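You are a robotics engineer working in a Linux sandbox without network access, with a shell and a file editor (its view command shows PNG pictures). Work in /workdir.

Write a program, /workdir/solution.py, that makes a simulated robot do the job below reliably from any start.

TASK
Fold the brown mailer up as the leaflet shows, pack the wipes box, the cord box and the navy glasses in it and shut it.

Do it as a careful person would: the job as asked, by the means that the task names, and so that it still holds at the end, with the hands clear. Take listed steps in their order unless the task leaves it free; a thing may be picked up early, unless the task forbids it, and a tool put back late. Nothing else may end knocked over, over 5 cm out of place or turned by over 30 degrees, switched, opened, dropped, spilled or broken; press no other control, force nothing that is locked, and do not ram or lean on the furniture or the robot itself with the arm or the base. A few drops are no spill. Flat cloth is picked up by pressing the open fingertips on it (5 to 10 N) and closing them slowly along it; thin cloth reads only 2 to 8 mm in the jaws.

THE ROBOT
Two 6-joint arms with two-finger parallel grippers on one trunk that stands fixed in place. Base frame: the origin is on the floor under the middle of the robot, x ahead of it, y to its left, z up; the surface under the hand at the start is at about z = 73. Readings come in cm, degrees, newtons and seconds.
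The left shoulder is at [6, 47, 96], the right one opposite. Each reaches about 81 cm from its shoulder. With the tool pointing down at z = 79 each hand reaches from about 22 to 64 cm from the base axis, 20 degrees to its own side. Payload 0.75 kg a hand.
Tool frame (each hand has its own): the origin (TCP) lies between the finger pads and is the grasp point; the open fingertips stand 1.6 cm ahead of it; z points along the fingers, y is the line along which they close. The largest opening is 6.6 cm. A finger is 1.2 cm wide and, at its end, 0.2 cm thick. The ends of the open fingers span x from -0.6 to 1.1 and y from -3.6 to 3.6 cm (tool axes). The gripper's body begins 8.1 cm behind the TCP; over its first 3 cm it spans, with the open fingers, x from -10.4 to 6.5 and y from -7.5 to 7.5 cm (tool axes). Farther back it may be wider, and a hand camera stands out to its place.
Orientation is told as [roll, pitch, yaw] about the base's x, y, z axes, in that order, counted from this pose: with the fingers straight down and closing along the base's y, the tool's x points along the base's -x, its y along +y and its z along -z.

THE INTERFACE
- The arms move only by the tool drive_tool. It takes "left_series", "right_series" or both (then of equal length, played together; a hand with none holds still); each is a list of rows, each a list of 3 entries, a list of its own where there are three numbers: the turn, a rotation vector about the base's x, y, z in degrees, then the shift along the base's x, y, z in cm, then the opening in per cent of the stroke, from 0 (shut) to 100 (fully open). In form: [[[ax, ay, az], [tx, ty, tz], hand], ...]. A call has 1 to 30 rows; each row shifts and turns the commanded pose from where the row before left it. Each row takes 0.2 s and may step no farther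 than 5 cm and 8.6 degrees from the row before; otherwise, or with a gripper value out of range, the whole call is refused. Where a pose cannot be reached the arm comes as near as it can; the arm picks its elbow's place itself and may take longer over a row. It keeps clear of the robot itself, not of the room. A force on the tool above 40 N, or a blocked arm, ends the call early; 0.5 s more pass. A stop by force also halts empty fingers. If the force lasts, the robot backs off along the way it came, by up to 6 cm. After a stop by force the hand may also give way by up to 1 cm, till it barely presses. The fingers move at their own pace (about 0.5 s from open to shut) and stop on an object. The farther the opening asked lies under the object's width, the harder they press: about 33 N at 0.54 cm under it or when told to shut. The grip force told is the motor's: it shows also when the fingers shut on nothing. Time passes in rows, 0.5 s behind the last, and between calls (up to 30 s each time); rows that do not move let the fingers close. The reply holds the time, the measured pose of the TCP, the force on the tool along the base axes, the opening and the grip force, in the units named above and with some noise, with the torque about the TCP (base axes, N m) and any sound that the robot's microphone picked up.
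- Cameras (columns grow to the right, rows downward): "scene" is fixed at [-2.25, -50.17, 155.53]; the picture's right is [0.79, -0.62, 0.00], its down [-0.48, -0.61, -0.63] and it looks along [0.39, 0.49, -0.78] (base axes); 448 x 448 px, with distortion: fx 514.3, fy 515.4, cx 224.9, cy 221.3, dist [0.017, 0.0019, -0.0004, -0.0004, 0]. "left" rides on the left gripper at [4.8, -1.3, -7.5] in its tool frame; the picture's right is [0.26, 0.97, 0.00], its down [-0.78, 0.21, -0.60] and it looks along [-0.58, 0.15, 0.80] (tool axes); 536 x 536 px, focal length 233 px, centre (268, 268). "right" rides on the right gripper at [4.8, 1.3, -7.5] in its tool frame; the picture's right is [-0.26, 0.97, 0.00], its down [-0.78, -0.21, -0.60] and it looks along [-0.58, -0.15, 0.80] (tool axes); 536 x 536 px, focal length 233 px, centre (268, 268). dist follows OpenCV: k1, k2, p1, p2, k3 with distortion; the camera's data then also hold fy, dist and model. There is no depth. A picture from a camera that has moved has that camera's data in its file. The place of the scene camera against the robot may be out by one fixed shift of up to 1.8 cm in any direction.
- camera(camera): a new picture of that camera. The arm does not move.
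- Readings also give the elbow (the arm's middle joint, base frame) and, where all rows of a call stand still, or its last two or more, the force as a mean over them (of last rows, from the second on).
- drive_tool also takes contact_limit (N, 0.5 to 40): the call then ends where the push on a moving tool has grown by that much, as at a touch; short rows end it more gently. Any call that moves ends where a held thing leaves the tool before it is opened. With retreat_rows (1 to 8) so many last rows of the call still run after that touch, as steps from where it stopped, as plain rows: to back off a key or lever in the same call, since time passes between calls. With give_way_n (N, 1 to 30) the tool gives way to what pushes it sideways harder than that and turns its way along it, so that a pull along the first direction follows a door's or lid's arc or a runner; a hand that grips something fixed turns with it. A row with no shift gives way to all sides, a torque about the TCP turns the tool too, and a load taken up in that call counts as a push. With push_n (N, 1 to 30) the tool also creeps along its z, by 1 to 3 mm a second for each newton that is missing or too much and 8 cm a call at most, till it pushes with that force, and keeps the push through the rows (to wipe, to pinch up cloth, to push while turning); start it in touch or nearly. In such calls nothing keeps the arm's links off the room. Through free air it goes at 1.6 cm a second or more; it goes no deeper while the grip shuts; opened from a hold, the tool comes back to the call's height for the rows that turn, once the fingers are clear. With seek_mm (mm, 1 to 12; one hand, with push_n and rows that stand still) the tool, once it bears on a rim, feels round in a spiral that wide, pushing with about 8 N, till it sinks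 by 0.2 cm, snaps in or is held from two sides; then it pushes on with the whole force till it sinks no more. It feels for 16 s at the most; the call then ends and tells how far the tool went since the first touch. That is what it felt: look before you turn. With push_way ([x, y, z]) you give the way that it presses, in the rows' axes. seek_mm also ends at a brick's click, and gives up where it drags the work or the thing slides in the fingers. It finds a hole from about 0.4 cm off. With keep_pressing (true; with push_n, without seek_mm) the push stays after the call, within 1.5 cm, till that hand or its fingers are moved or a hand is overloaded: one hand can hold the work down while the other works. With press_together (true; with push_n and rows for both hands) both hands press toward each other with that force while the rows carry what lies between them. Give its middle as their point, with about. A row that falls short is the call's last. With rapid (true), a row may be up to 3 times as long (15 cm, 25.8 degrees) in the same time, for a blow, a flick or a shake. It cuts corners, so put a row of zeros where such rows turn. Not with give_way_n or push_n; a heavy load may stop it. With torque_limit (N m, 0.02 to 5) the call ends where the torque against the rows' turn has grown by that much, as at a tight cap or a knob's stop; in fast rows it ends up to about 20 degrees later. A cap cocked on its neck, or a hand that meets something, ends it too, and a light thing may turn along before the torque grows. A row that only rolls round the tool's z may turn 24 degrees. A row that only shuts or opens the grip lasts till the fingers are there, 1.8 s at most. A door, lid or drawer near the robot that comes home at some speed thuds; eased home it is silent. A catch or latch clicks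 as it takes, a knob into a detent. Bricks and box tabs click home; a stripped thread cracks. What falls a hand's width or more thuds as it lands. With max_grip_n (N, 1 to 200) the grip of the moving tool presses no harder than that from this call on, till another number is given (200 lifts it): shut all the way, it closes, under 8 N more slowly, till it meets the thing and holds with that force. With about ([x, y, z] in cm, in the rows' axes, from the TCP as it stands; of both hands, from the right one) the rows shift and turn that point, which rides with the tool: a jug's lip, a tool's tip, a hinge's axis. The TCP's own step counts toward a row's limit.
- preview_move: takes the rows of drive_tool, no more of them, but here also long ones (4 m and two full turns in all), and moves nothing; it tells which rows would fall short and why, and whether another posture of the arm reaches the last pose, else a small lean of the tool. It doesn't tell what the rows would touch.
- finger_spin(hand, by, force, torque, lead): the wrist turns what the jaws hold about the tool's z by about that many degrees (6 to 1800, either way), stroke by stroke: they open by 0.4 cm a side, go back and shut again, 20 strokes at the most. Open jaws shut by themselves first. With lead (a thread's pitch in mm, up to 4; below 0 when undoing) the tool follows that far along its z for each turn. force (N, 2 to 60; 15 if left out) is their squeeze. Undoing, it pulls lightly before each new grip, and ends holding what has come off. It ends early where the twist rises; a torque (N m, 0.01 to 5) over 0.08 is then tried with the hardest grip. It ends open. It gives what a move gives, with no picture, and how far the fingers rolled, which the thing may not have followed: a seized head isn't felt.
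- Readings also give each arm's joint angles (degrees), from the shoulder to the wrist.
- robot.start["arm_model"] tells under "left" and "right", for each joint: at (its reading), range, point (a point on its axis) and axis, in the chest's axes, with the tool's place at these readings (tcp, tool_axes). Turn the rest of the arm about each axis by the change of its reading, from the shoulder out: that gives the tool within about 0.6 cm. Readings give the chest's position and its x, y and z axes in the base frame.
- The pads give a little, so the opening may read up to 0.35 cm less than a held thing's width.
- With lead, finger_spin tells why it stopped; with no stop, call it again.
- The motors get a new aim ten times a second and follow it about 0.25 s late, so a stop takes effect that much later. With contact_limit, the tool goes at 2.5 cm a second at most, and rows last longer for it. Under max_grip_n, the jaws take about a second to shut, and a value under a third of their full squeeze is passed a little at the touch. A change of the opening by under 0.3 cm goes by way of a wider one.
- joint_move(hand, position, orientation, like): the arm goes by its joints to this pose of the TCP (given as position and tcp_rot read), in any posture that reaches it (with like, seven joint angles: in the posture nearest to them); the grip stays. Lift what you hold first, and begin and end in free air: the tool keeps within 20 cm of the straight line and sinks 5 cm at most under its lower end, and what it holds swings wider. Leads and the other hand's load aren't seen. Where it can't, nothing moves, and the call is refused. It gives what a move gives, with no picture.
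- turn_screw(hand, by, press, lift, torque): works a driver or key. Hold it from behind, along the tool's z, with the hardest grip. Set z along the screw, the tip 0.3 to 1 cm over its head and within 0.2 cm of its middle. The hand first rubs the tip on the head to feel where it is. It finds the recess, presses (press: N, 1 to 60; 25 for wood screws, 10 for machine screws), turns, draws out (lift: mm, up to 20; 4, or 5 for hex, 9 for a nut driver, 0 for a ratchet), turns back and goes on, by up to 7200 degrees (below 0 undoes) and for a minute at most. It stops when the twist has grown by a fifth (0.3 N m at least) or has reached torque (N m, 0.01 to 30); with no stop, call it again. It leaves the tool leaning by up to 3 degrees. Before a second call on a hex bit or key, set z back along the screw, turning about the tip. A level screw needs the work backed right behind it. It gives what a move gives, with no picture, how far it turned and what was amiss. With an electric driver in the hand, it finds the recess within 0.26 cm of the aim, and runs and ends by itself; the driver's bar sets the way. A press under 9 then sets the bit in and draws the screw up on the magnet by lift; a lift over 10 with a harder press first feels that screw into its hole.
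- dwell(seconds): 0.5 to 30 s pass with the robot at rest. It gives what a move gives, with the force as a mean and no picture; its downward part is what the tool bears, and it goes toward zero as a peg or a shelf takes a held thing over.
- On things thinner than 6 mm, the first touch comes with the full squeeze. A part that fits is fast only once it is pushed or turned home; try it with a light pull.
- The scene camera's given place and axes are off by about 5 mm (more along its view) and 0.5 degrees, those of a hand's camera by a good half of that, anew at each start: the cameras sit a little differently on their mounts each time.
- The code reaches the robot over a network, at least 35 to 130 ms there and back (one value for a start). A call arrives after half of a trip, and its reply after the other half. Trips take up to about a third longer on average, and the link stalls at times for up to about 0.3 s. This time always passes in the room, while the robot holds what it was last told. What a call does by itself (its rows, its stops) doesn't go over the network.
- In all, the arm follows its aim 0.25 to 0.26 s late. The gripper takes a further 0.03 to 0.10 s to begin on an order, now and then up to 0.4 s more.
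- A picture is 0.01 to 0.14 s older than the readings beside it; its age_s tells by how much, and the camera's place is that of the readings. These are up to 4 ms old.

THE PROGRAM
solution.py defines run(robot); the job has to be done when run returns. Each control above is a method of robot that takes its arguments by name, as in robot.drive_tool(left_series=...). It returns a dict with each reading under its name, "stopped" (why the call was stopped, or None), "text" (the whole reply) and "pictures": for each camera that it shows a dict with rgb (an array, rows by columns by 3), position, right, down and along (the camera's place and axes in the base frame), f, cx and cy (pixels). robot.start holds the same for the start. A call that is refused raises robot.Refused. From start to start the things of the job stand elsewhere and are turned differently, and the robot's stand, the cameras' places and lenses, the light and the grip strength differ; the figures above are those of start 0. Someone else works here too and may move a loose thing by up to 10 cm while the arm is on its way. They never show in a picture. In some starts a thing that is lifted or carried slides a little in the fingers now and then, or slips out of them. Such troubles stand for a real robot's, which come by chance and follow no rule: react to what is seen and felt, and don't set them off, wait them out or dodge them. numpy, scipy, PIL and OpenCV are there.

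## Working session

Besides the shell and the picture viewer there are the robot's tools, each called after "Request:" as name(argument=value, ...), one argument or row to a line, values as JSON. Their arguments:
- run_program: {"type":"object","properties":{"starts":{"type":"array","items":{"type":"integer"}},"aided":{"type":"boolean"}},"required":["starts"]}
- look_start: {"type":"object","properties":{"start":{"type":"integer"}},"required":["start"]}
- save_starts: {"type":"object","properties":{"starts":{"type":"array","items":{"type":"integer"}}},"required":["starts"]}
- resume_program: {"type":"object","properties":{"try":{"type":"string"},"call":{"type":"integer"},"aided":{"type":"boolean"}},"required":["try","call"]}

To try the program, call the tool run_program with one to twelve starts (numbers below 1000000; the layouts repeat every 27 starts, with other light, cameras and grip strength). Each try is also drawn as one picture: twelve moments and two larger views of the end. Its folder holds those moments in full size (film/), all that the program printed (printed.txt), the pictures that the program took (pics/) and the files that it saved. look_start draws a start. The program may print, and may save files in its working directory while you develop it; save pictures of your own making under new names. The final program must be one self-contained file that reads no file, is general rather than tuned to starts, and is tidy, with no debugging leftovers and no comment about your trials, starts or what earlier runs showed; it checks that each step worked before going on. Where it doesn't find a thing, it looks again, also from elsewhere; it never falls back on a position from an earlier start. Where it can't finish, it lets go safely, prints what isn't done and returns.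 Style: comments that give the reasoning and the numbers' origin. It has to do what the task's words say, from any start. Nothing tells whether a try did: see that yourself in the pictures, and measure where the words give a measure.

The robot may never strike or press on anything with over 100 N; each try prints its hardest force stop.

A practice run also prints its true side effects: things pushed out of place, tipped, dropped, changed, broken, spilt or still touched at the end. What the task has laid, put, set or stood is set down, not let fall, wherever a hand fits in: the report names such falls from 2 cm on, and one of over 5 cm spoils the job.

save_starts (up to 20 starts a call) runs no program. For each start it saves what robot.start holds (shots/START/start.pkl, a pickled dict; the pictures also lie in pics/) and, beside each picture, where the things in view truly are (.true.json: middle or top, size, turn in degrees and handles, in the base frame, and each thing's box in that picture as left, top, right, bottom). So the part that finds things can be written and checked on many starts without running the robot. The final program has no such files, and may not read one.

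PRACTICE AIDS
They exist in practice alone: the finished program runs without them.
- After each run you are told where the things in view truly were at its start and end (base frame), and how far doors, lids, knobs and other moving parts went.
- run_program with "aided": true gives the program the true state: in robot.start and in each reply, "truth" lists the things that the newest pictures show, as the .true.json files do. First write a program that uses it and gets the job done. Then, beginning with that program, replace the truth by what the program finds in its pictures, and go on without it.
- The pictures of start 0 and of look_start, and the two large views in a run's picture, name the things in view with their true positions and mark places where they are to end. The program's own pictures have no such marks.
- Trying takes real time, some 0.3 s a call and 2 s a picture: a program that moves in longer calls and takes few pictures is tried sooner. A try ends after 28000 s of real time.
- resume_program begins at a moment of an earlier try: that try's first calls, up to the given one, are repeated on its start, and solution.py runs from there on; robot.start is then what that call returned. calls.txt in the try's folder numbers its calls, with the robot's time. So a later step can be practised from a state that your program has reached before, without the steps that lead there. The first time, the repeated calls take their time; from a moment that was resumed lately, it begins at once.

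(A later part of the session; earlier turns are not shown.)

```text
truly, parts that move: brown mailer left outer wall turns from 90 (shut) to 0 (open) degrees: -0 at the start, -0.7 to 90.4 on the way, 89.6 at the end; brown mailer left wall top turns from 90 (shut) to 0 (open) degrees: -0 at the start, -1.1 to 99.1 on the way, 94.6 at the end; brown mailer left front ear turns from 90 (shut) to 0 (open) degrees: -0 at the start, -76.3 to 172 on the way, 89.4 at the end; brown mailer left back ear turns from 90 (shut) to 0 (open) degrees: 0 at the start, -75.3 to 161 on the way, 89.5 at the end; navy glasses right temple turns from 88 (shut) to 0 (open) degrees: 87.6 at the start, 87.4 to 87.7 on the way, 87.7 at the end; brown mailer left inner wall turns from 90 (shut) to 0 (open) degrees: -0 at the start, -0 to 109.2 on the way, 84.7 at the end; navy glasses left temple turns from 85 (shut) to 0 (open) degrees: 85 at the start, 84.6 to 85 on the way, 85 at the end; brown mailer front wall turns from 90 (shut) to 0 (open) degrees: 0 at the start, 0 to 160.7 on the way, 85 at the end
END 1242s real 2547s; the navy glasses is no longer where it was pack('navy glasses',) 1 shut_lid(-1,) 1

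start 42: the program ran to its end; ended at 1220 s after 585 calls; force stops 0; side effects: none; picture: runs/078_start42/film.png
truly, at the start (base frame, cm): brown mailer middle [30.5, -0.8, 73.1], turned -71.0 degrees; wipes box middle [46.9, -26.3, 73.8], turned -153.0 degrees; brown mailer inside top [30.9, -0.6, 73.3], turned -71.0 degrees; cord box middle [59.2, 26.7, 73.8], turned -87.0 degrees; navy glasses middle [29.9, -26.5, 74.3], turned -26.0 degrees; navy glasses right temple middle [29.8, -25.5, 73.8], turned to 87.6 degrees (shut 88.0, open 0.0); brown mailer right inner wall middle [36.8, -19.6, 73.1], turned to -0.0 degrees (shut 90.0, open 0.0); brown mailer right wall top middle [35.7, -16.4, 73.1], turned to -0.0 degrees (shut 90.0, open 0.0); navy glasses left temple middle [30.7, -25.9, 73.2], turned to 85.0 degrees (shut 85.0, open 0.0); brown mailer right outer wall middle [34.6, -13.1, 73.1], turned to -0.0 degrees (shut 90.0, open 0.0); brown mailer right front ear middle [26.5, -14.5, 73.1], turned to -0.0 degrees (shut 90.0, open 0.0); brown mailer left outer wall middle [26.3, 11.6, 73.1], turned to -0.0 degrees (shut 90.0, open 0.0); brown mailer left front ear middle [19.0, 7.8, 73.1], turned to -0.0 degrees (shut 90.0, open 0.0); brown mailer right back ear middle [42.0, -9.3, 73.1], turned to 0.0 degrees (shut 90.0, open 0.0); brown mailer left wall top middle [25.2, 14.9, 73.1], turned to -0.0 degrees (shut 90.0, open 0.0); brown mailer left back ear middle [34.5, 13.0, 73.1], turned to 0.0 degrees (shut 90.0, open 0.0)
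truly, at the end (base frame, cm): brown mailer right wall top middle [39.6, -6.3, 79.4], turned to 94.2 degrees (shut 90.0, open 0.0); brown mailer left wall top middle [39.3, 12.7, 79.4], turned to 94.7 degrees (shut 90.0, open 0.0); brown mailer right outer wall middle [39.6, -6.7, 76.3], turned to 89.6 degrees (shut 90.0, open 0.0); brown mailer left outer wall middle [39.3, 13.0, 76.3], turned to 89.6 degrees (shut 90.0, open 0.0); brown mailer right lid wing middle [39.7, -5.0, 77.0], turned to 103.0 degrees (shut 90.0, open 0.0); brown mailer left lid wing middle [39.4, 11.6, 76.9], turned to 96.9 degrees (shut 90.0, open 0.0); brown mailer right inner wall middle [39.6, -5.9, 76.3], turned to 85.2 degrees (shut 90.0, open 0.0); brown mailer right front ear middle [36.4, -6.4, 76.3], turned to 89.4 degrees (shut 90.0, open 0.0); brown mailer left inner wall middle [39.3, 12.3, 76.3], turned to 84.6 degrees (shut 90.0, open 0.0); brown mailer left front ear middle [36.1, 12.7, 76.3], turned to 89.4 degrees (shut 90.0, open 0.0); brown mailer lid middle [39.5, 3.2, 79.2], turned to 91.4 degrees (shut 90.0, open 0.0); brown mailer tuck flap middle [34.5, 3.1, 76.2], turned to 88.0 degrees (shut 90.0, open 0.0); brown mailer front wall middle [34.0, 3.1, 76.3], turned to 85.1 degrees (shut 90.0, open 0.0); brown mailer back wall middle [44.5, 3.3, 76.3], turned to 91.2 degrees (shut 90.0, open 0.0); sun stick middle [26.3, -46.5, 74.2], turned -94.0 degrees; orange sunglasses middle [34.6, -49.9, 73.9], turned -87.0 degrees
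truly, parts that move: navy glasses right temple turns from 88 (shut) to 0 (open) degrees: 87.6 at the start, 87.4 to 87.7 on the way, 87.6 at the end; brown mailer right inner wall turns from 90 (shut) to 0 (open) degrees: -0 at the start, -0.3 to 109.3 on the way, 85.2 at the end; brown mailer right wall top turns from 90 (shut) to 0 (open) degrees: -0 at the start, -1 to 98.6 on the way, 94.2 at the end; navy glasses left temple turns from 85 (shut) to 0 (open) degrees: 85 at the start, 84.7 to 85 on the way, 85 at the end; brown mailer right outer wall turns from 90 (shut) to 0 (open) degrees: -0 at the start, -0.4 to 90.4 on the way, 89.6 at the end; brown mailer right front ear turns from 90 (shut) to 0 (open) degrees: -0 at the start, -74.9 to 172 on the way, 89.4 at the end; brown mailer left outer wall turns from 90 (shut) to 0 (open) degrees: -0 at the start, -0.1 to 90 on the way, 89.6 at the end; brown mailer left front ear turns from 90 (shut) to 0 (open) degrees: -0 at the start, -74.9 to 172 on the way, 89.4 at the end
END 1220s real 2496s; the wipes box is no longer where it was pack('wipes box',) 1

start 43: the program ran to its end; ended at 1167 s after 552 calls; force stops 0; side effects: none; picture: runs/078_start43/film.png
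truly, at the start (base frame, cm): brown mailer middle [31.2, 5.3, 73.1], turned -98.0 degrees; wipes box middle [52.5, -21.2, 73.8], turned -75.0 degrees; brown mailer inside top [31.6, 5.3, 73.3], turned -98.0 degrees; cord box middle [50.0, 30.8, 73.8], turned -130.0 degrees; navy glasses middle [30.5, -26.8, 74.3], turned -22.0 degrees; brown mailer right back ear middle [37.7, -7.4, 73.1], turned to 0.0 degrees (shut 90.0, open 0.0); brown mailer right inner wall middle [28.6, -14.4, 73.1], turned to -0.0 degrees (shut 90.0, open 0.0); brown mailer right lid wing middle [46.0, -7.8, 73.1], turned to 0.0 degrees (shut 90.0, open 0.0); brown mailer right wall top middle [29.0, -11.0, 73.1], turned to -0.0 degrees (shut 90.0, open 0.0); navy glasses right temple middle [30.3, -25.8, 73.8], turned to 87.6 degrees (shut 88.0, open 0.0); brown mailer right outer wall middle [29.5, -7.6, 73.1], turned to -0.0 degrees (shut 90.0, open 0.0); navy glasses left temple middle [31.2, -26.1, 73.2], turned to 85.0 degrees (shut 85.0, open 0.0); brown mailer back wall middle [39.4, 4.2, 73.1], turned to -0.0 degrees (shut 90.0, open 0.0); brown mailer right front ear middle [21.6, -5.3, 73.1], turned to -0.0 degrees (shut 90.0, open 0.0); brown mailer lid middle [47.5, 3.1, 73.1], turned to -0.0 degrees (shut 90.0, open 0.0); brown mailer front wall middle [23.0, 6.4, 73.1], turned to 0.0 degrees (shut 90.0, open 0.0)
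truly, at the end (base frame, cm): brown mailer left wall top middle [39.4, 12.3, 79.4], turned to 94.8 degrees (shut 90.0, open 0.0); brown mailer right wall top middle [40.2, -6.7, 79.4], turned to 93.5 degrees (shut 90.0, open 0.0); brown mailer left outer wall middle [39.4, 12.6, 76.3], turned to 89.6 degrees (shut 90.0, open 0.0); brown mailer left lid wing middle [39.6, 11.2, 76.9], turned to 97.9 degrees (shut 90.0, open 0.0); brown mailer right outer wall middle [40.3, -7.1, 76.3], turned to 89.6 degrees (shut 90.0, open 0.0); brown mailer right lid wing middle [40.3, -5.4, 77.0], turned to 103.0 degrees (shut 90.0, open 0.0); brown mailer left inner wall middle [39.4, 11.9, 76.3], turned to 84.5 degrees (shut 90.0, open 0.0); brown mailer right inner wall middle [40.2, -6.4, 76.3], turned to 85.8 degrees (shut 90.0, open 0.0); brown mailer lid middle [39.9, 2.8, 79.2], turned to 91.4 degrees (shut 90.0, open 0.0); brown mailer front wall middle [34.5, 2.5, 76.3], turned to 87.4 degrees (shut 90.0, open 0.0); brown mailer tuck flap middle [34.9, 2.6, 76.2], turned to 88.1 degrees (shut 90.0, open 0.0); brown mailer back wall middle [44.9, 3.0, 76.3], turned to 91.2 degrees (shut 90.0, open 0.0); sun stick middle [26.3, -41.5, 74.2], turned -94.0 degrees; orange sunglasses middle [34.6, -44.9, 73.9], turned -87.0 degrees; blue tray middle [49.5, -45.0, 74.7], turned -90.0 degrees; leaflet middle [74.1, 1.2, 86.3], turned -90.0 degrees
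truly, parts that move: brown mailer right back ear turns from 90 (shut) to 0 (open) degrees: 0 at the start, -55 to 164.3 on the way, 89.5 at the end; brown mailer right inner wall turns from 90 (shut) to 0 (open) degrees: -0 at the start, -0 to 110.3 on the way, 85.8 at the end; brown mailer right lid wing turns from 90 (shut) to 0 (open) degrees: 0 at the start, -0.6 to 172 on the way, 103 at the end; brown mailer right wall top turns from 90 (shut) to 0 (open) degrees: -0 at the start, -1.1 to 99.1 on the way, 93.5 at the end; navy glasses right temple turns from 88 (shut) to 0 (open) degrees: 87.6 at the start, 87.4 to 87.7 on the way, 87.6 at the end; brown mailer right outer wall turns from 90 (shut) to 0 (open) degrees: -0 at the start, -0.4 to 90.3 on the way, 89.6 at the end; navy glasses left temple turns from 85 (shut) to 0 (open) degrees: 85 at the start, 84.6 to 85 on the way, 85 at the end; brown mailer back wall turns from 90 (shut) to 0 (open) degrees: -0 at the start, -0 to 162.1 on the way, 91.2 at the end
END 1167s real 2402s;

start 44: the program ran to its end; ended at 1290 s after 660 calls; force stops 0; side effects: none; picture: runs/078_start44/film.png
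truly, at the start (base frame, cm): brown mailer middle [23.3, 1.8, 73.1], turned -82.0 degrees; wipes box middle [43.7, -27.0, 73.8], turned 149.0 degrees; brown mailer inside top [23.7, 1.9, 73.3], turned -82.0 degrees; cord box middle [48.7, 18.2, 73.8], turned -164.0 degrees; navy glasses middle [28.1, -29.1, 74.3], turned 24.0 degrees; blue tray middle [44.5, -50.0, 74.7], turned -90.0 degrees; navy glasses left temple middle [28.2, -28.1, 73.2], turned to 85.0 degrees (shut 85.0, open 0.0); navy glasses right temple middle [27.3, -28.5, 73.8], turned to 87.6 degrees (shut 88.0, open 0.0); orange sunglasses middle [29.6, -49.9, 73.9], turned -87.0 degrees; brown mailer back wall middle [31.6, 3.0, 73.1], turned to -0.0 degrees (shut 90.0, open 0.0); brown mailer left back ear middle [29.7, 14.6, 73.1], turned to 0.0 degrees (shut 90.0, open 0.0); brown mailer lid middle [39.6, 4.2, 73.1], turned to -0.0 degrees (shut 90.0, open 0.0); brown mailer left outer wall middle [21.5, 14.7, 73.1], turned to -0.0 degrees (shut 90.0, open 0.0); brown mailer front wall middle [15.2, 0.6, 73.1], turned to -0.0 degrees (shut 90.0, open 0.0); brown mailer right back ear middle [33.1, -8.7, 73.1], turned to 0.0 degrees (shut 90.0, open 0.0); brown mailer left lid wing middle [38.0, 15.0, 73.1], turned to 0.0 degrees (shut 90.0, open 0.0)
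truly, at the end (base frame, cm): brown mailer middle [38.6, 4.1, 73.1], turned -90.0 degrees; wipes box middle [38.4, -0.6, 74.1], turned 2.0 degrees; brown mailer inside top [39.0, 4.1, 73.3], turned -90.0 degrees; cord box middle [37.2, 6.8, 74.1], turned -1.0 degrees; navy glasses middle [28.9, -35.0, 75.3], turned -15.0 degrees; brown mailer right lid wing middle [45.9, -6.9, 84.0], turned to -1.3 degrees (shut 90.0, open 0.0); brown mailer left lid wing middle [46.0, 15.1, 84.0], turned to -1.4 degrees (shut 90.0, open 0.0); brown mailer right wall top middle [38.6, -5.4, 79.4], turned to 92.6 degrees (shut 90.0, open 0.0); brown mailer left wall top middle [38.7, 13.7, 79.4], turned to 94.5 degrees (shut 90.0, open 0.0); brown mailer tuck flap middle [48.9, 4.1, 91.2], turned to -0.5 degrees (shut 90.0, open 0.0); brown mailer right outer wall middle [38.6, -5.7, 76.3], turned to 89.5 degrees (shut 90.0, open 0.0); brown mailer left outer wall middle [38.7, 14.0, 76.3], turned to 89.6 degrees (shut 90.0, open 0.0); brown mailer right back ear middle [41.5, -5.4, 76.2], turned to 89.4 degrees (shut 90.0, open 0.0); brown mailer right inner wall middle [38.6, -5.0, 76.4], turned to 86.8 degrees (shut 90.0, open 0.0); brown mailer left inner wall middle [38.7, 13.3, 76.3], turned to 84.8 degrees (shut 90.0, open 0.0); brown mailer left back ear middle [41.7, 13.6, 76.2], turned to 89.4 degrees (shut 90.0, open 0.0)
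truly, parts that move: navy glasses left temple turns from 85 (shut) to 0 (open) degrees: 85 at the start, 0 to 85 on the way, 0.2 at the end; navy glasses right temple turns from 88 (shut) to 0 (open) degrees: 87.6 at the start, 82.2 to 87.7 on the way, 82.5 at the end; brown mailer back wall turns from 90 (shut) to 0 (open) degrees: -0 at the start, -0 to 162 on the way, 88.3 at the end; brown mailer left back ear turns from 90 (shut) to 0 (open) degrees: 0 at the start, -75.9 to 160.9 on the way, 89.4 at the end; brown mailer lid turns from 90 (shut) to 0 (open) degrees: -0 at the start, -47.6 to 43.2 on the way, -21.1 at the end; brown mailer left outer wall turns from 90 (shut) to 0 (open) degrees: -0 at the start, -0.1 to 90.4 on the way, 89.6 at the end; brown mailer front wall turns from 90 (shut) to 0 (open) degrees: -0 at the start, -0 to 160 on the way, 88.3 at the end; brown mailer right back ear turns from 90 (shut) to 0 (open) degrees: 0 at the start, -75.9 to 161.6 on the way, 89.4 at the end
ABORT the step 'pack' failed 4 times 1290s real 2594s; the navy glasses is no longer where it was pack('navy glasses',) 1 the mailer has been pushed away pack('navy glasses',) 2 the mailer has been pushed away pack('navy glasses',) 3 the navy glasses was not found

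start 45: the program ran to its end; ended at 1157 s after 539 calls; force stops 0; side effects: none; picture: runs/078_start45/film.png
truly, at the start (base frame, cm): brown mailer middle [30.8, -4.6, 73.1], turned -65.0 degrees; wipes box middle [56.8, -35.0, 73.8], turned -42.0 degrees; brown mailer inside top [31.1, -4.5, 73.3], turned -65.0 degrees; cord box middle [58.6, 22.0, 73.8], turned 28.0 degrees; navy glasses middle [40.5, -37.5, 74.3], turned -15.0 degrees; brown mailer left back ear middle [33.1, 9.5, 73.1], turned to 0.0 degrees (shut 90.0, open 0.0); brown mailer left lid wing middle [40.9, 12.3, 73.1], turned to 0.0 degrees (shut 90.0, open 0.0); brown mailer left outer wall middle [25.2, 7.1, 73.1], turned to -0.0 degrees (shut 90.0, open 0.0); brown mailer back wall middle [38.3, -1.1, 73.1], turned to -0.0 degrees (shut 90.0, open 0.0); brown mailer left wall top middle [23.7, 10.3, 73.1], turned to -0.0 degrees (shut 90.0, open 0.0); brown mailer lid middle [45.7, 2.4, 73.1], turned to -0.0 degrees (shut 90.0, open 0.0); brown mailer left inner wall middle [22.3, 13.3, 73.1], turned to -0.0 degrees (shut 90.0, open 0.0); brown mailer right inner wall middle [39.2, -22.6, 73.1], turned to -0.0 degrees (shut 90.0, open 0.0); brown mailer right wall top middle [37.8, -19.6, 73.1], turned to -0.0 degrees (shut 90.0, open 0.0); brown mailer right front ear middle [28.4, -18.8, 73.1], turned to -0.0 degrees (shut 90.0, open 0.0); brown mailer right outer wall middle [36.3, -16.4, 73.1], turned to -0.0 degrees (shut 90.0, open 0.0)
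truly, at the end (base frame, cm): brown mailer left wall top middle [40.6, 9.1, 79.4], turned to 94.9 degrees (shut 90.0, open 0.0); brown mailer right wall top middle [40.9, -10.0, 79.4], turned to 90.7 degrees (shut 90.0, open 0.0); brown mailer left outer wall middle [40.6, 9.4, 76.3], turned to 89.6 degrees (shut 90.0, open 0.0); brown mailer left lid wing middle [40.8, 8.0, 76.9], turned to 96.7 degrees (shut 90.0, open 0.0); brown mailer right outer wall middle [40.9, -10.3, 76.3], turned to 89.6 degrees (shut 90.0, open 0.0); brown mailer right lid wing middle [41.0, -8.6, 77.0], turned to 103.0 degrees (shut 90.0, open 0.0); brown mailer left inner wall middle [40.6, 8.7, 76.3], turned to 84.5 degrees (shut 90.0, open 0.0); brown mailer left front ear middle [37.5, 9.0, 76.3], turned to 89.4 degrees (shut 90.0, open 0.0); brown mailer right inner wall middle [40.9, -9.6, 76.4], turned to 88.7 degrees (shut 90.0, open 0.0); brown mailer right front ear middle [37.8, -10.0, 76.3], turned to 89.4 degrees (shut 90.0, open 0.0); brown mailer lid middle [40.8, -0.4, 79.2], turned to 91.4 degrees (shut 90.0, open 0.0); brown mailer tuck flap middle [35.8, -0.5, 76.2], turned to 88.1 degrees (shut 90.0, open 0.0); brown mailer back wall middle [45.8, -0.4, 76.3], turned to 91.2 degrees (shut 90.0, open 0.0); brown mailer front wall middle [35.3, -0.5, 76.3], turned to 85.5 degrees (shut 90.0, open 0.0); leaflet middle [75.1, -3.5, 86.3], turned -93.0 degrees; sun stick middle [26.3, -51.5, 74.2], turned -94.0 degrees
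truly, parts that move: brown mailer left back ear turns from 90 (shut) to 0 (open) degrees: 0 at the start, -76 to 156.4 on the way, 89.5 at the end; brown mailer left lid wing turns from 90 (shut) to 0 (open) degrees: 0 at the start, -1 to 172 on the way, 96.7 at the end; brown mailer left outer wall turns from 90 (shut) to 0 (open) degrees: -0 at the start, -0.5 to 90.4 on the way, 89.6 at the end; brown mailer back wall turns from 90 (shut) to 0 (open) degrees: -0 at the start, -0 to 162.1 on the way, 91.2 at the end; brown mailer left wall top turns from 90 (shut) to 0 (open) degrees: -0 at the start, -1.1 to 98.2 on the way, 94.9 at the end; brown mailer lid turns from 90 (shut) to 0 (open) degrees: -0 at the start, -47.9 to 91.5 on the way, 91.4 at the end; brown mailer left inner wall turns from 90 (shut) to 0 (open) degrees: -0 at the start, -0 to 110.7 on the way, 84.5 at the end; brown mailer right inner wall turns from 90 (shut) to 0 (open) degrees: -0 at the start, -0.1 to 109.3 on the way, 88.7 at the end
END 1156s real 2350s;

start 46: the program ran to its end; ended at 1107 s after 542 calls; force stops 0; side effects: none; picture: runs/078_start46/film.png
truly, at the start (base frame, cm): brown mailer middle [36.2, 0.2, 73.1], turned -59.0 degrees; wipes box middle [62.2, -20.8, 73.8], turned -98.0 degrees; brown mailer inside top [36.5, 0.4, 73.3], turned -59.0 degrees; cord box middle [53.9, 32.4, 73.8], turned -155.0 degrees; navy glasses middle [40.0, -29.0, 74.3], turned 27.0 degrees; brown mailer left outer wall middle [29.5, 11.3, 73.1], turned to -0.0 degrees (shut 90.0, open 0.0); brown mailer left back ear middle [37.1, 14.5, 73.1], turned to 0.0 degrees (shut 90.0, open 0.0); navy glasses right temple middle [39.2, -28.5, 73.8], turned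 to 87.6 degrees (shut 88.0, open 0.0); brown mailer left wall top middle [27.7, 14.3, 73.1], turned to -0.0 degrees (shut 90.0, open 0.0); navy glasses left temple middle [40.0, -28.0, 73.2], turned to 85.0 degrees (shut 85.0, open 0.0); brown mailer back wall middle [43.3, 4.5, 73.1], turned to -0.0 degrees (shut 90.0, open 0.0); brown mailer left front ear middle [23.1, 6.0, 73.1], turned to -0.0 degrees (shut 90.0, open 0.0); brown mailer right inner wall middle [46.5, -16.8, 73.1], turned to -0.0 degrees (shut 90.0, open 0.0); brown mailer left inner wall middle [25.9, 17.2, 73.1], turned to -0.0 degrees (shut 90.0, open 0.0); brown mailer right wall top middle [44.7, -13.9, 73.1], turned to -0.0 degrees (shut 90.0, open 0.0); brown mailer right front ear middle [35.3, -14.1, 73.1], turned to -0.0 degrees (shut 90.0, open 0.0)
truly, at the end (base frame, cm): brown mailer right wall top middle [38.6, -5.8, 79.4], turned to 94.1 degrees (shut 90.0, open 0.0); brown mailer left wall top middle [37.9, 13.2, 79.4], turned to 94.8 degrees (shut 90.0, open 0.0); brown mailer right outer wall middle [38.6, -6.1, 76.3], turned to 89.6 degrees (shut 90.0, open 0.0); brown mailer right lid wing middle [38.7, -4.5, 77.0], turned to 103.0 degrees (shut 90.0, open 0.0); brown mailer right inner wall middle [38.6, -5.4, 76.3], turned to 85.2 degrees (shut 90.0, open 0.0); brown mailer left outer wall middle [37.9, 13.6, 76.3], turned to 89.6 degrees (shut 90.0, open 0.0); brown mailer left lid wing middle [38.1, 12.1, 76.9], turned to 97.9 degrees (shut 90.0, open 0.0); brown mailer left inner wall middle [37.9, 12.8, 76.3], turned to 84.5 degrees (shut 90.0, open 0.0); brown mailer lid middle [38.3, 3.7, 79.2], turned to 91.4 degrees (shut 90.0, open 0.0); brown mailer tuck flap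 middle [33.3, 3.5, 76.2], turned to 88.1 degrees (shut 90.0, open 0.0); brown mailer front wall middle [32.9, 3.5, 76.3], turned to 86.8 degrees (shut 90.0, open 0.0); brown mailer back wall middle [43.3, 3.9, 76.3], turned to 91.2 degrees (shut 90.0, open 0.0); sun stick middle [31.3, -41.5, 74.2], turned -94.0 degrees; orange sunglasses middle [39.6, -44.9, 73.9], turned -87.0 degrees; blue tray middle [54.5, -45.0, 74.7], turned -90.0 degrees; strap tin middle [31.3, -51.5, 74.0], turned -90.0 degrees
truly, parts that move: brown mailer left outer wall turns from 90 (shut) to 0 (open) degrees: -0 at the start, -0.1 to 90.5 on the way, 89.6 at the end; brown mailer left back ear turns from 90 (shut) to 0 (open) degrees: 0 at the start, -76.8 to 167.8 on the way, 89.5 at the end; navy glasses right temple turns from 88 (shut) to 0 (open) degrees: 87.6 at the start, 87.4 to 87.7 on the way, 87.6 at the end; brown mailer left wall top turns from 90 (shut) to 0 (open) degrees: -0 at the start, -0.6 to 98.4 on the way, 94.8 at the end; navy glasses left temple turns from 85 (shut) to 0 (open) degrees: 85 at the start, 84.6 to 85 on the way, 85 at the end; brown mailer back wall turns from 90 (shut) to 0 (open) degrees: -0 at the start, -0 to 162.2 on the way, 91.2 at the end; brown mailer left front ear turns from 90 (shut) to 0 (open) degrees: -0 at the start, -77.2 to 172 on the way, 89.4 at the end; brown mailer right inner wall turns from 90 (shut) to 0 (open) degrees: -0 at the start, -0.2 to 109 on the way, 85.2 at the end
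END 1107s real 2265s;

start 47: the program ran to its end; ended at 1185 s after 572 calls; force stops 0; side effects: none; picture: runs/078_start47/film.png
truly, at the start (base frame, cm): brown mailer middle [32.7, 4.1, 73.1], turned -59.0 degrees; wipes box middle [56.0, -20.4, 73.8], turned 2.0 degrees; brown mailer inside top [33.0, 4.3, 73.3], turned -59.0 degrees; cord box middle [47.3, 30.8, 73.8], turned -144.0 degrees; navy glasses middle [31.4, -23.0, 74.3], turned 32.0 degrees; brown mailer right front ear middle [31.7, -10.2, 73.1], turned to -0.0 degrees (shut 90.0, open 0.0); brown mailer right outer wall middle [39.3, -7.1, 73.1], turned to -0.0 degrees (shut 90.0, open 0.0); brown mailer right wall top middle [41.1, -10.1, 73.1], turned to -0.0 degrees (shut 90.0, open 0.0); brown mailer left back ear middle [33.7, 18.4, 73.1], turned to 0.0 degrees (shut 90.0, open 0.0); navy glasses right temple middle [30.5, -22.5, 73.8], turned to 87.6 degrees (shut 88.0, open 0.0); brown mailer left lid wing middle [41.2, 21.9, 73.1], turned to 0.0 degrees (shut 90.0, open 0.0); brown mailer right inner wall middle [42.8, -13.0, 73.1], turned to -0.0 degrees (shut 90.0, open 0.0); navy glasses left temple middle [31.3, -22.0, 73.2], turned to 85.0 degrees (shut 85.0, open 0.0); brown mailer left outer wall middle [26.1, 15.3, 73.1], turned to -0.0 degrees (shut 90.0, open 0.0); brown mailer front wall middle [25.6, -0.1, 73.1], turned to 0.0 degrees (shut 90.0, open 0.0); brown mailer back wall middle [39.9, 8.3, 73.1], turned to -0.0 degrees (shut 90.0, open 0.0)
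truly, at the end (base frame, cm): brown mailer right wall top middle [40.1, -5.7, 79.4], turned to 93.6 degrees (shut 90.0, open 0.0); brown mailer left wall top middle [40.5, 13.3, 79.4], turned to 94.9 degrees (shut 90.0, open 0.0); brown mailer right outer wall middle [40.1, -6.1, 76.3], turned to 89.6 degrees (shut 90.0, open 0.0); brown mailer right lid wing middle [40.3, -4.4, 77.0], turned to 103.1 degrees (shut 90.0, open 0.0); brown mailer left outer wall middle [40.5, 13.6, 76.3], turned to 89.6 degrees (shut 90.0, open 0.0); brown mailer right inner wall middle [40.1, -5.3, 76.3], turned to 85.8 degrees (shut 90.0, open 0.0); brown mailer left lid wing middle [40.6, 12.2, 76.9], turned to 97.6 degrees (shut 90.0, open 0.0); brown mailer left inner wall middle [40.5, 12.9, 76.3], turned to 84.4 degrees (shut 90.0, open 0.0); brown mailer lid middle [40.3, 3.8, 79.2], turned to 91.4 degrees (shut 90.0, open 0.0); brown mailer back wall middle [45.4, 3.7, 76.3], turned to 91.2 degrees (shut 90.0, open 0.0); brown mailer tuck flap middle [35.4, 3.9, 76.2], turned to 88.1 degrees (shut 90.0, open 0.0); brown mailer front wall middle [35.0, 3.9, 76.3], turned to 87.9 degrees (shut 90.0, open 0.0); orange sunglasses middle [34.6, -39.9, 73.9], turned -87.0 degrees; blue tray middle [49.5, -40.0, 74.7], turned -90.0 degrees; leaflet middle [74.4, 12.4, 86.3], turned -98.0 degrees; strap tin middle [26.3, -46.5, 74.0], turned -90.0 degrees
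truly, parts that move: brown mailer right front ear turns from 90 (shut) to 0 (open) degrees: -0 at the start, -76.9 to 172 on the way, 89.4 at the end; brown mailer right outer wall turns from 90 (shut) to 0 (open) degrees: -0 at the start, -0.4 to 90.4 on the way, 89.6 at the end; brown mailer right wall top turns from 90 (shut) to 0 (open) degrees: -0 at the start, -1 to 98.7 on the way, 93.6 at the end; brown mailer left back ear turns from 90 (shut) to 0 (open) degrees: 0 at the start, -75.2 to 160.9 on the way, 89.5 at the end; navy glasses right temple turns from 88 (shut) to 0 (open) degrees: 87.6 at the start, 87.5 to 87.7 on the way, 87.6 at the end; brown mailer left lid wing turns from 90 (shut) to 0 (open) degrees: 0 at the start, 0 to 172 on the way, 97.6 at the end; brown mailer right inner wall turns from 90 (shut) to 0 (open) degrees: -0 at the start, -0 to 109.5 on the way, 85.8 at the end; navy glasses left temple turns from 85 (shut) to 0 (open) degrees: 85 at the start, 84.7 to 85 on the way, 85 at the end
END 1185s real 2392s;

start 48: the program ran to its end; ended at 1189 s after 581 calls; force stops 0; side effects: none; picture: runs/078_start48/film.png
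truly, at the start (base frame, cm): brown mailer middle [27.1, -0.9, 73.1], turned -107.0 degrees; wipes box middle [54.3, -26.0, 73.8], turned -55.0 degrees; brown mailer inside top [27.5, -1.0, 73.3], turned -107.0 degrees; cord box middle [54.0, 27.2, 73.8], turned 122.0 degrees; navy glasses middle [31.2, -33.4, 74.3], turned 30.0 degrees; navy glasses right temple middle [30.3, -33.0, 73.8], turned to 87.6 degrees (shut 88.0, open 0.0); navy glasses left temple middle [31.1, -32.5, 73.2], turned to 85.0 degrees (shut 85.0, open 0.0); brown mailer left outer wall middle [31.0, 11.5, 73.1], turned to -0.0 degrees (shut 90.0, open 0.0); brown mailer right lid wing middle [39.6, -16.3, 73.1], turned to 0.0 degrees (shut 90.0, open 0.0); brown mailer left wall top middle [32.0, 14.8, 73.1], turned to -0.0 degrees (shut 90.0, open 0.0); brown mailer left back ear middle [38.4, 7.9, 73.1], turned to 0.0 degrees (shut 90.0, open 0.0); brown mailer left inner wall middle [33.0, 18.1, 73.1], turned to -0.0 degrees (shut 90.0, open 0.0); brown mailer left front ear middle [22.8, 12.7, 73.1], turned to -0.0 degrees (shut 90.0, open 0.0); brown mailer right back ear middle [31.5, -14.5, 73.1], turned to 0.0 degrees (shut 90.0, open 0.0); blue tray middle [44.5, -50.0, 74.7], turned -90.0 degrees; brown mailer left lid wing middle [46.1, 4.8, 73.1], turned to 0.0 degrees (shut 90.0, open 0.0)
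truly, at the end (base frame, cm): brown mailer left wall top middle [39.4, 10.0, 79.4], turned to 94.8 degrees (shut 90.0, open 0.0); brown mailer right wall top middle [39.7, -9.0, 79.4], turned to 94.0 degrees (shut 90.0, open 0.0); brown mailer left outer wall middle [39.4, 10.3, 76.3], turned to 89.6 degrees (shut 90.0, open 0.0); brown mailer left lid wing middle [39.6, 8.9, 76.9], turned to 97.5 degrees (shut 90.0, open 0.0); brown mailer right outer wall middle [39.7, -9.4, 76.3], turned to 89.6 degrees (shut 90.0, open 0.0); brown mailer left inner wall middle [39.4, 9.6, 76.3], turned to 84.5 degrees (shut 90.0, open 0.0); brown mailer right lid wing middle [39.8, -7.7, 77.0], turned to 103.0 degrees (shut 90.0, open 0.0); brown mailer left front ear middle [36.3, 10.0, 76.3], turned to 89.4 degrees (shut 90.0, open 0.0); brown mailer right front ear middle [36.5, -9.1, 76.3], turned to 89.4 degrees (shut 90.0, open 0.0); brown mailer right inner wall middle [39.7, -8.7, 76.3], turned to 85.4 degrees (shut 90.0, open 0.0); brown mailer lid middle [39.6, 0.5, 79.2], turned to 91.4 degrees (shut 90.0, open 0.0); brown mailer back wall middle [44.6, 0.5, 76.3], turned to 91.2 degrees (shut 90.0, open 0.0); brown mailer tuck flap middle [34.6, 0.4, 76.2], turned to 88.1 degrees (shut 90.0, open 0.0); brown mailer front wall middle [34.2, 0.4, 76.3], turned to 85.6 degrees (shut 90.0, open 0.0); leaflet middle [70.2, 2.2, 86.3], turned -90.0 degrees; blue tray middle [44.5, -50.0, 74.7], turned -90.0 degrees
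truly, parts that move: navy glasses right temple turns from 88 (shut) to 0 (open) degrees: 87.6 at the start, 87.5 to 87.7 on the way, 87.6 at the end; navy glasses left temple turns from 85 (shut) to 0 (open) degrees: 85 at the start, 84.7 to 85 on the way, 85 at the end; brown mailer left outer wall turns from 90 (shut) to 0 (open) degrees: -0 at the start, -0.1 to 90.2 on the way, 89.6 at the end; brown mailer right lid wing turns from 90 (shut) to 0 (open) degrees: 0 at the start, -0.5 to 172 on the way, 103 at the end; brown mailer left wall top turns from 90 (shut) to 0 (open) degrees: -0 at the start, -0.2 to 98.4 on the way, 94.8 at the end; brown mailer left back ear turns from 90 (shut) to 0 (open) degrees: 0 at the start, -75.4 to 162.4 on the way, 89.5 at the end; brown mailer left inner wall turns from 90 (shut) to 0 (open) degrees: -0 at the start, -0.1 to 109.7 on the way, 84.5 at the end; brown mailer left front ear turns from 90 (shut) to 0 (open) degrees: -0 at the start, -76.1 to 172 on the way, 89.4 at the end
END 1189s real 2440s; the wipes box is no longer where it was pack('wipes box',) 1

start 49: the program ran to its end; ended at 1221 s after 609 calls; force stops 0; side effects: none; picture: runs/078_start49/film.png
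truly, at the start (base frame, cm): brown mailer middle [32.2, 3.0, 73.1], turned -88.0 degrees; wipes box middle [45.3, -19.0, 73.8], turned 71.0 degrees; brown mailer inside top [32.6, 3.0, 73.3], turned -88.0 degrees; cord box middle [54.5, 27.9, 73.8], turned 144.0 degrees; navy glasses middle [37.5, -29.1, 74.3], turned -8.0 degrees; brown mailer left back ear middle [39.9, 15.1, 73.1], turned to 0.0 degrees (shut 90.0, open 0.0); brown mailer left outer wall middle [31.7, 16.0, 73.1], turned to -0.0 degrees (shut 90.0, open 0.0); brown mailer left wall top middle [31.5, 19.5, 73.1], turned to -0.0 degrees (shut 90.0, open 0.0); brown mailer left inner wall middle [31.4, 22.9, 73.1], turned to -0.0 degrees (shut 90.0, open 0.0); brown mailer left lid wing middle [48.2, 14.7, 73.1], turned to 0.0 degrees (shut 90.0, open 0.0); brown mailer back wall middle [40.5, 3.3, 73.1], turned to -0.0 degrees (shut 90.0, open 0.0); brown mailer left front ear middle [23.6, 14.4, 73.1], turned to -0.0 degrees (shut 90.0, open 0.0); brown mailer lid middle [48.6, 3.7, 73.1], turned to -0.0 degrees (shut 90.0, open 0.0); brown mailer right wall top middle [32.9, -13.5, 73.1], turned to -0.0 degrees (shut 90.0, open 0.0); brown mailer right outer wall middle [32.8, -10.0, 73.1], turned to -0.0 degrees (shut 90.0, open 0.0); brown mailer right inner wall middle [33.0, -16.9, 73.1], turned to -0.0 degrees (shut 90.0, open 0.0)
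truly, at the end (base frame, cm): brown mailer middle [39.8, 1.5, 73.1], turned -86.0 degrees; brown mailer right wall top middle [40.4, -8.0, 79.4], turned to 93.7 degrees (shut 90.0, open 0.0); brown mailer left wall top middle [39.2, 11.1, 79.4], turned to 94.4 degrees (shut 90.0, open 0.0); brown mailer right lid wing middle [40.6, -6.6, 77.8], turned to 102.9 degrees (shut 90.0, open 0.0); brown mailer right outer wall middle [40.4, -8.3, 76.3], turned to 89.5 degrees (shut 90.0, open 0.0); brown mailer left lid wing middle [39.5, 10.0, 77.7], turned to 97.1 degrees (shut 90.0, open 0.0); brown mailer left outer wall middle [39.1, 11.4, 76.3], turned to 89.6 degrees (shut 90.0, open 0.0); brown mailer left front ear middle [36.1, 10.9, 76.3], turned to 89.4 degrees (shut 90.0, open 0.0); brown mailer lid middle [40.3, 1.6, 80.0], turned to 86.7 degrees (shut 90.0, open 0.0); brown mailer tuck flap middle [35.1, 1.3, 77.8], turned to 91.0 degrees (shut 90.0, open 0.0); brown mailer front wall middle [34.5, 1.2, 76.3], turned to 87.3 degrees (shut 90.0, open 0.0); brown mailer back wall middle [45.1, 1.9, 76.3], turned to 86.7 degrees (shut 90.0, open 0.0); sun stick middle [26.3, -41.5, 74.2], turned -94.0 degrees; orange sunglasses middle [34.6, -44.9, 73.9], turned -87.0 degrees; blue tray middle [49.5, -45.0, 74.7], turned -90.0 degrees; leaflet middle [74.3, -0.4, 86.3], turned -96.0 degrees
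truly, parts that move: brown mailer left back ear turns from 90 (shut) to 0 (open) degrees: 0 at the start, -76.2 to 162.4 on the way, 89.4 at the end; brown mailer left outer wall turns from 90 (shut) to 0 (open) degrees: -0 at the start, -0.1 to 90.4 on the way, 89.6 at the end; brown mailer left wall top turns from 90 (shut) to 0 (open) degrees: -0 at the start, -0.2 to 98.5 on the way, 94.4 at the end; brown mailer left inner wall turns from 90 (shut) to 0 (open) degrees: -0 at the start, -0.1 to 110.2 on the way, 84.9 at the end; brown mailer left lid wing turns from 90 (shut) to 0 (open) degrees: 0 at the start, -1.3 to 172 on the way, 97.1 at the end; brown mailer back wall turns from 90 (shut) to 0 (open) degrees: -0 at the start, -0 to 162.1 on the way, 86.7 at the end; brown mailer left front ear turns from 90 (shut) to 0 (open) degrees: -0 at the start, -76.2 to 172 on the way, 89.4 at the end; brown mailer lid turns from 90 (shut) to 0 (open) degrees: -0 at the start, -47.3 to 87.3 on the way, 86.7 at the end
END 1221s real 2515s; ! raise_back(1,) 1 ! pack('cord box',) 1 shut_lid(-1,) 1

start 50: the program ran to its end; ended at 112 s after 75 calls; force stops 0; side effects: none; picture: runs/078_start50/film.png
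truly, at the start (base frame, cm): brown mailer middle [35.5, 4.5, 73.1], turned -64.0 degrees; wipes box middle [56.5, -26.2, 73.8], turned 91.0 degrees; brown mailer inside top [35.8, 4.7, 73.3], turned -64.0 degrees; cord box middle [58.7, 28.7, 73.8], turned 92.0 degrees; navy glasses middle [29.5, -22.6, 74.3], turned -26.0 degrees; brown mailer left back ear middle [37.7, 18.7, 73.1], turned to 0.0 degrees (shut 90.0, open 0.0); brown mailer left outer wall middle [29.8, 16.2, 73.1], turned to -0.0 degrees (shut 90.0, open 0.0); brown mailer left lid wing middle [45.5, 21.6, 73.1], turned to 0.0 degrees (shut 90.0, open 0.0); brown mailer back wall middle [43.0, 8.1, 73.1], turned to -0.0 degrees (shut 90.0, open 0.0); brown mailer left wall top middle [28.3, 19.4, 73.1], turned to -0.0 degrees (shut 90.0, open 0.0); brown mailer right inner wall middle [44.1, -13.4, 73.1], turned to -0.0 degrees (shut 90.0, open 0.0); brown mailer left inner wall middle [26.9, 22.4, 73.1], turned to -0.0 degrees (shut 90.0, open 0.0); brown mailer right wall top middle [42.6, -10.3, 73.1], turned to -0.0 degrees (shut 90.0, open 0.0); brown mailer lid middle [50.3, 11.6, 73.1], turned to -0.0 degrees (shut 90.0, open 0.0); navy glasses right temple middle [29.4, -21.6, 73.8], turned to 87.6 degrees (shut 88.0, open 0.0); brown mailer right front ear middle [33.2, -9.6, 73.1], turned to -0.0 degrees (shut 90.0, open 0.0)
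truly, at the end (base frame, cm): brown mailer middle [35.5, 4.5, 73.1], turned -64.0 degrees; wipes box middle [56.5, -26.2, 73.8], turned 91.0 degrees; brown mailer inside top [35.8, 4.7, 73.3], turned -64.0 degrees; cord box middle [58.7, 28.7, 73.8], turned 92.0 degrees; navy glasses middle [29.5, -22.6, 74.3], turned -26.0 degrees; brown mailer left back ear middle [37.7, 18.7, 73.1], turned to 0.0 degrees (shut 90.0, open 0.0); navy glasses right temple middle [29.4, -21.6, 73.8], turned to 87.6 degrees (shut 88.0, open 0.0); brown mailer left inner wall middle [26.9, 22.4, 73.1], turned to -0.0 degrees (shut 90.0, open 0.0); navy glasses left temple middle [30.2, -22.0, 73.2], turned to 85.0 degrees (shut 85.0, open 0.0); brown mailer left wall top middle [28.3, 19.4, 73.1], turned to -0.0 degrees (shut 90.0, open 0.0); brown mailer left outer wall middle [29.8, 16.2, 73.1], turned to -0.0 degrees (shut 90.0, open 0.0); brown mailer left lid wing middle [45.5, 21.6, 73.1], turned to 0.0 degrees (shut 90.0, open 0.0); brown mailer right inner wall middle [44.1, -13.4, 73.1], turned to -0.0 degrees (shut 90.0, open 0.0); brown mailer right front ear middle [33.2, -9.6, 73.1], turned to -0.0 degrees (shut 90.0, open 0.0); brown mailer right wall top middle [42.6, -10.3, 73.1], turned to -0.0 degrees (shut 90.0, open 0.0); brown mailer left front ear middle [23.0, 11.6, 73.1], turned to -0.0 degrees (shut 90.0, open 0.0)
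truly, parts that move: brown mailer left back ear turns from 90 (shut) to 0 (open) degrees: 0 at the start, 0 to 0 on the way, 0 at the end; brown mailer left outer wall turns from 90 (shut) to 0 (open) degrees: -0 at the start, -0 to -0 on the way, -0 at the end; brown mailer left lid wing turns from 90 (shut) to 0 (open) degrees: 0 at the start, 0 to 0 on the way, 0 at the end; brown mailer back wall turns from 90 (shut) to 0 (open) degrees: -0 at the start, -0 to -0 on the way, -0 at the end; brown mailer left wall top turns from 90 (shut) to 0 (open) degrees: -0 at the start, -0 to -0 on the way, -0 at the end; brown mailer right inner wall turns from 90 (shut) to 0 (open) degrees: -0 at the start, -0 to -0 on the way, -0 at the end; brown mailer left inner wall turns from 90 (shut) to 0 (open) degrees: -0 at the start, -0 to -0 on the way, -0 at the end; brown mailer right wall top turns from 90 (shut) to 0 (open) degrees: -0 at the start, -0 to -0 on the way, -0 at the end
ABORT the flat mailer was not found 112s real 284s;
```

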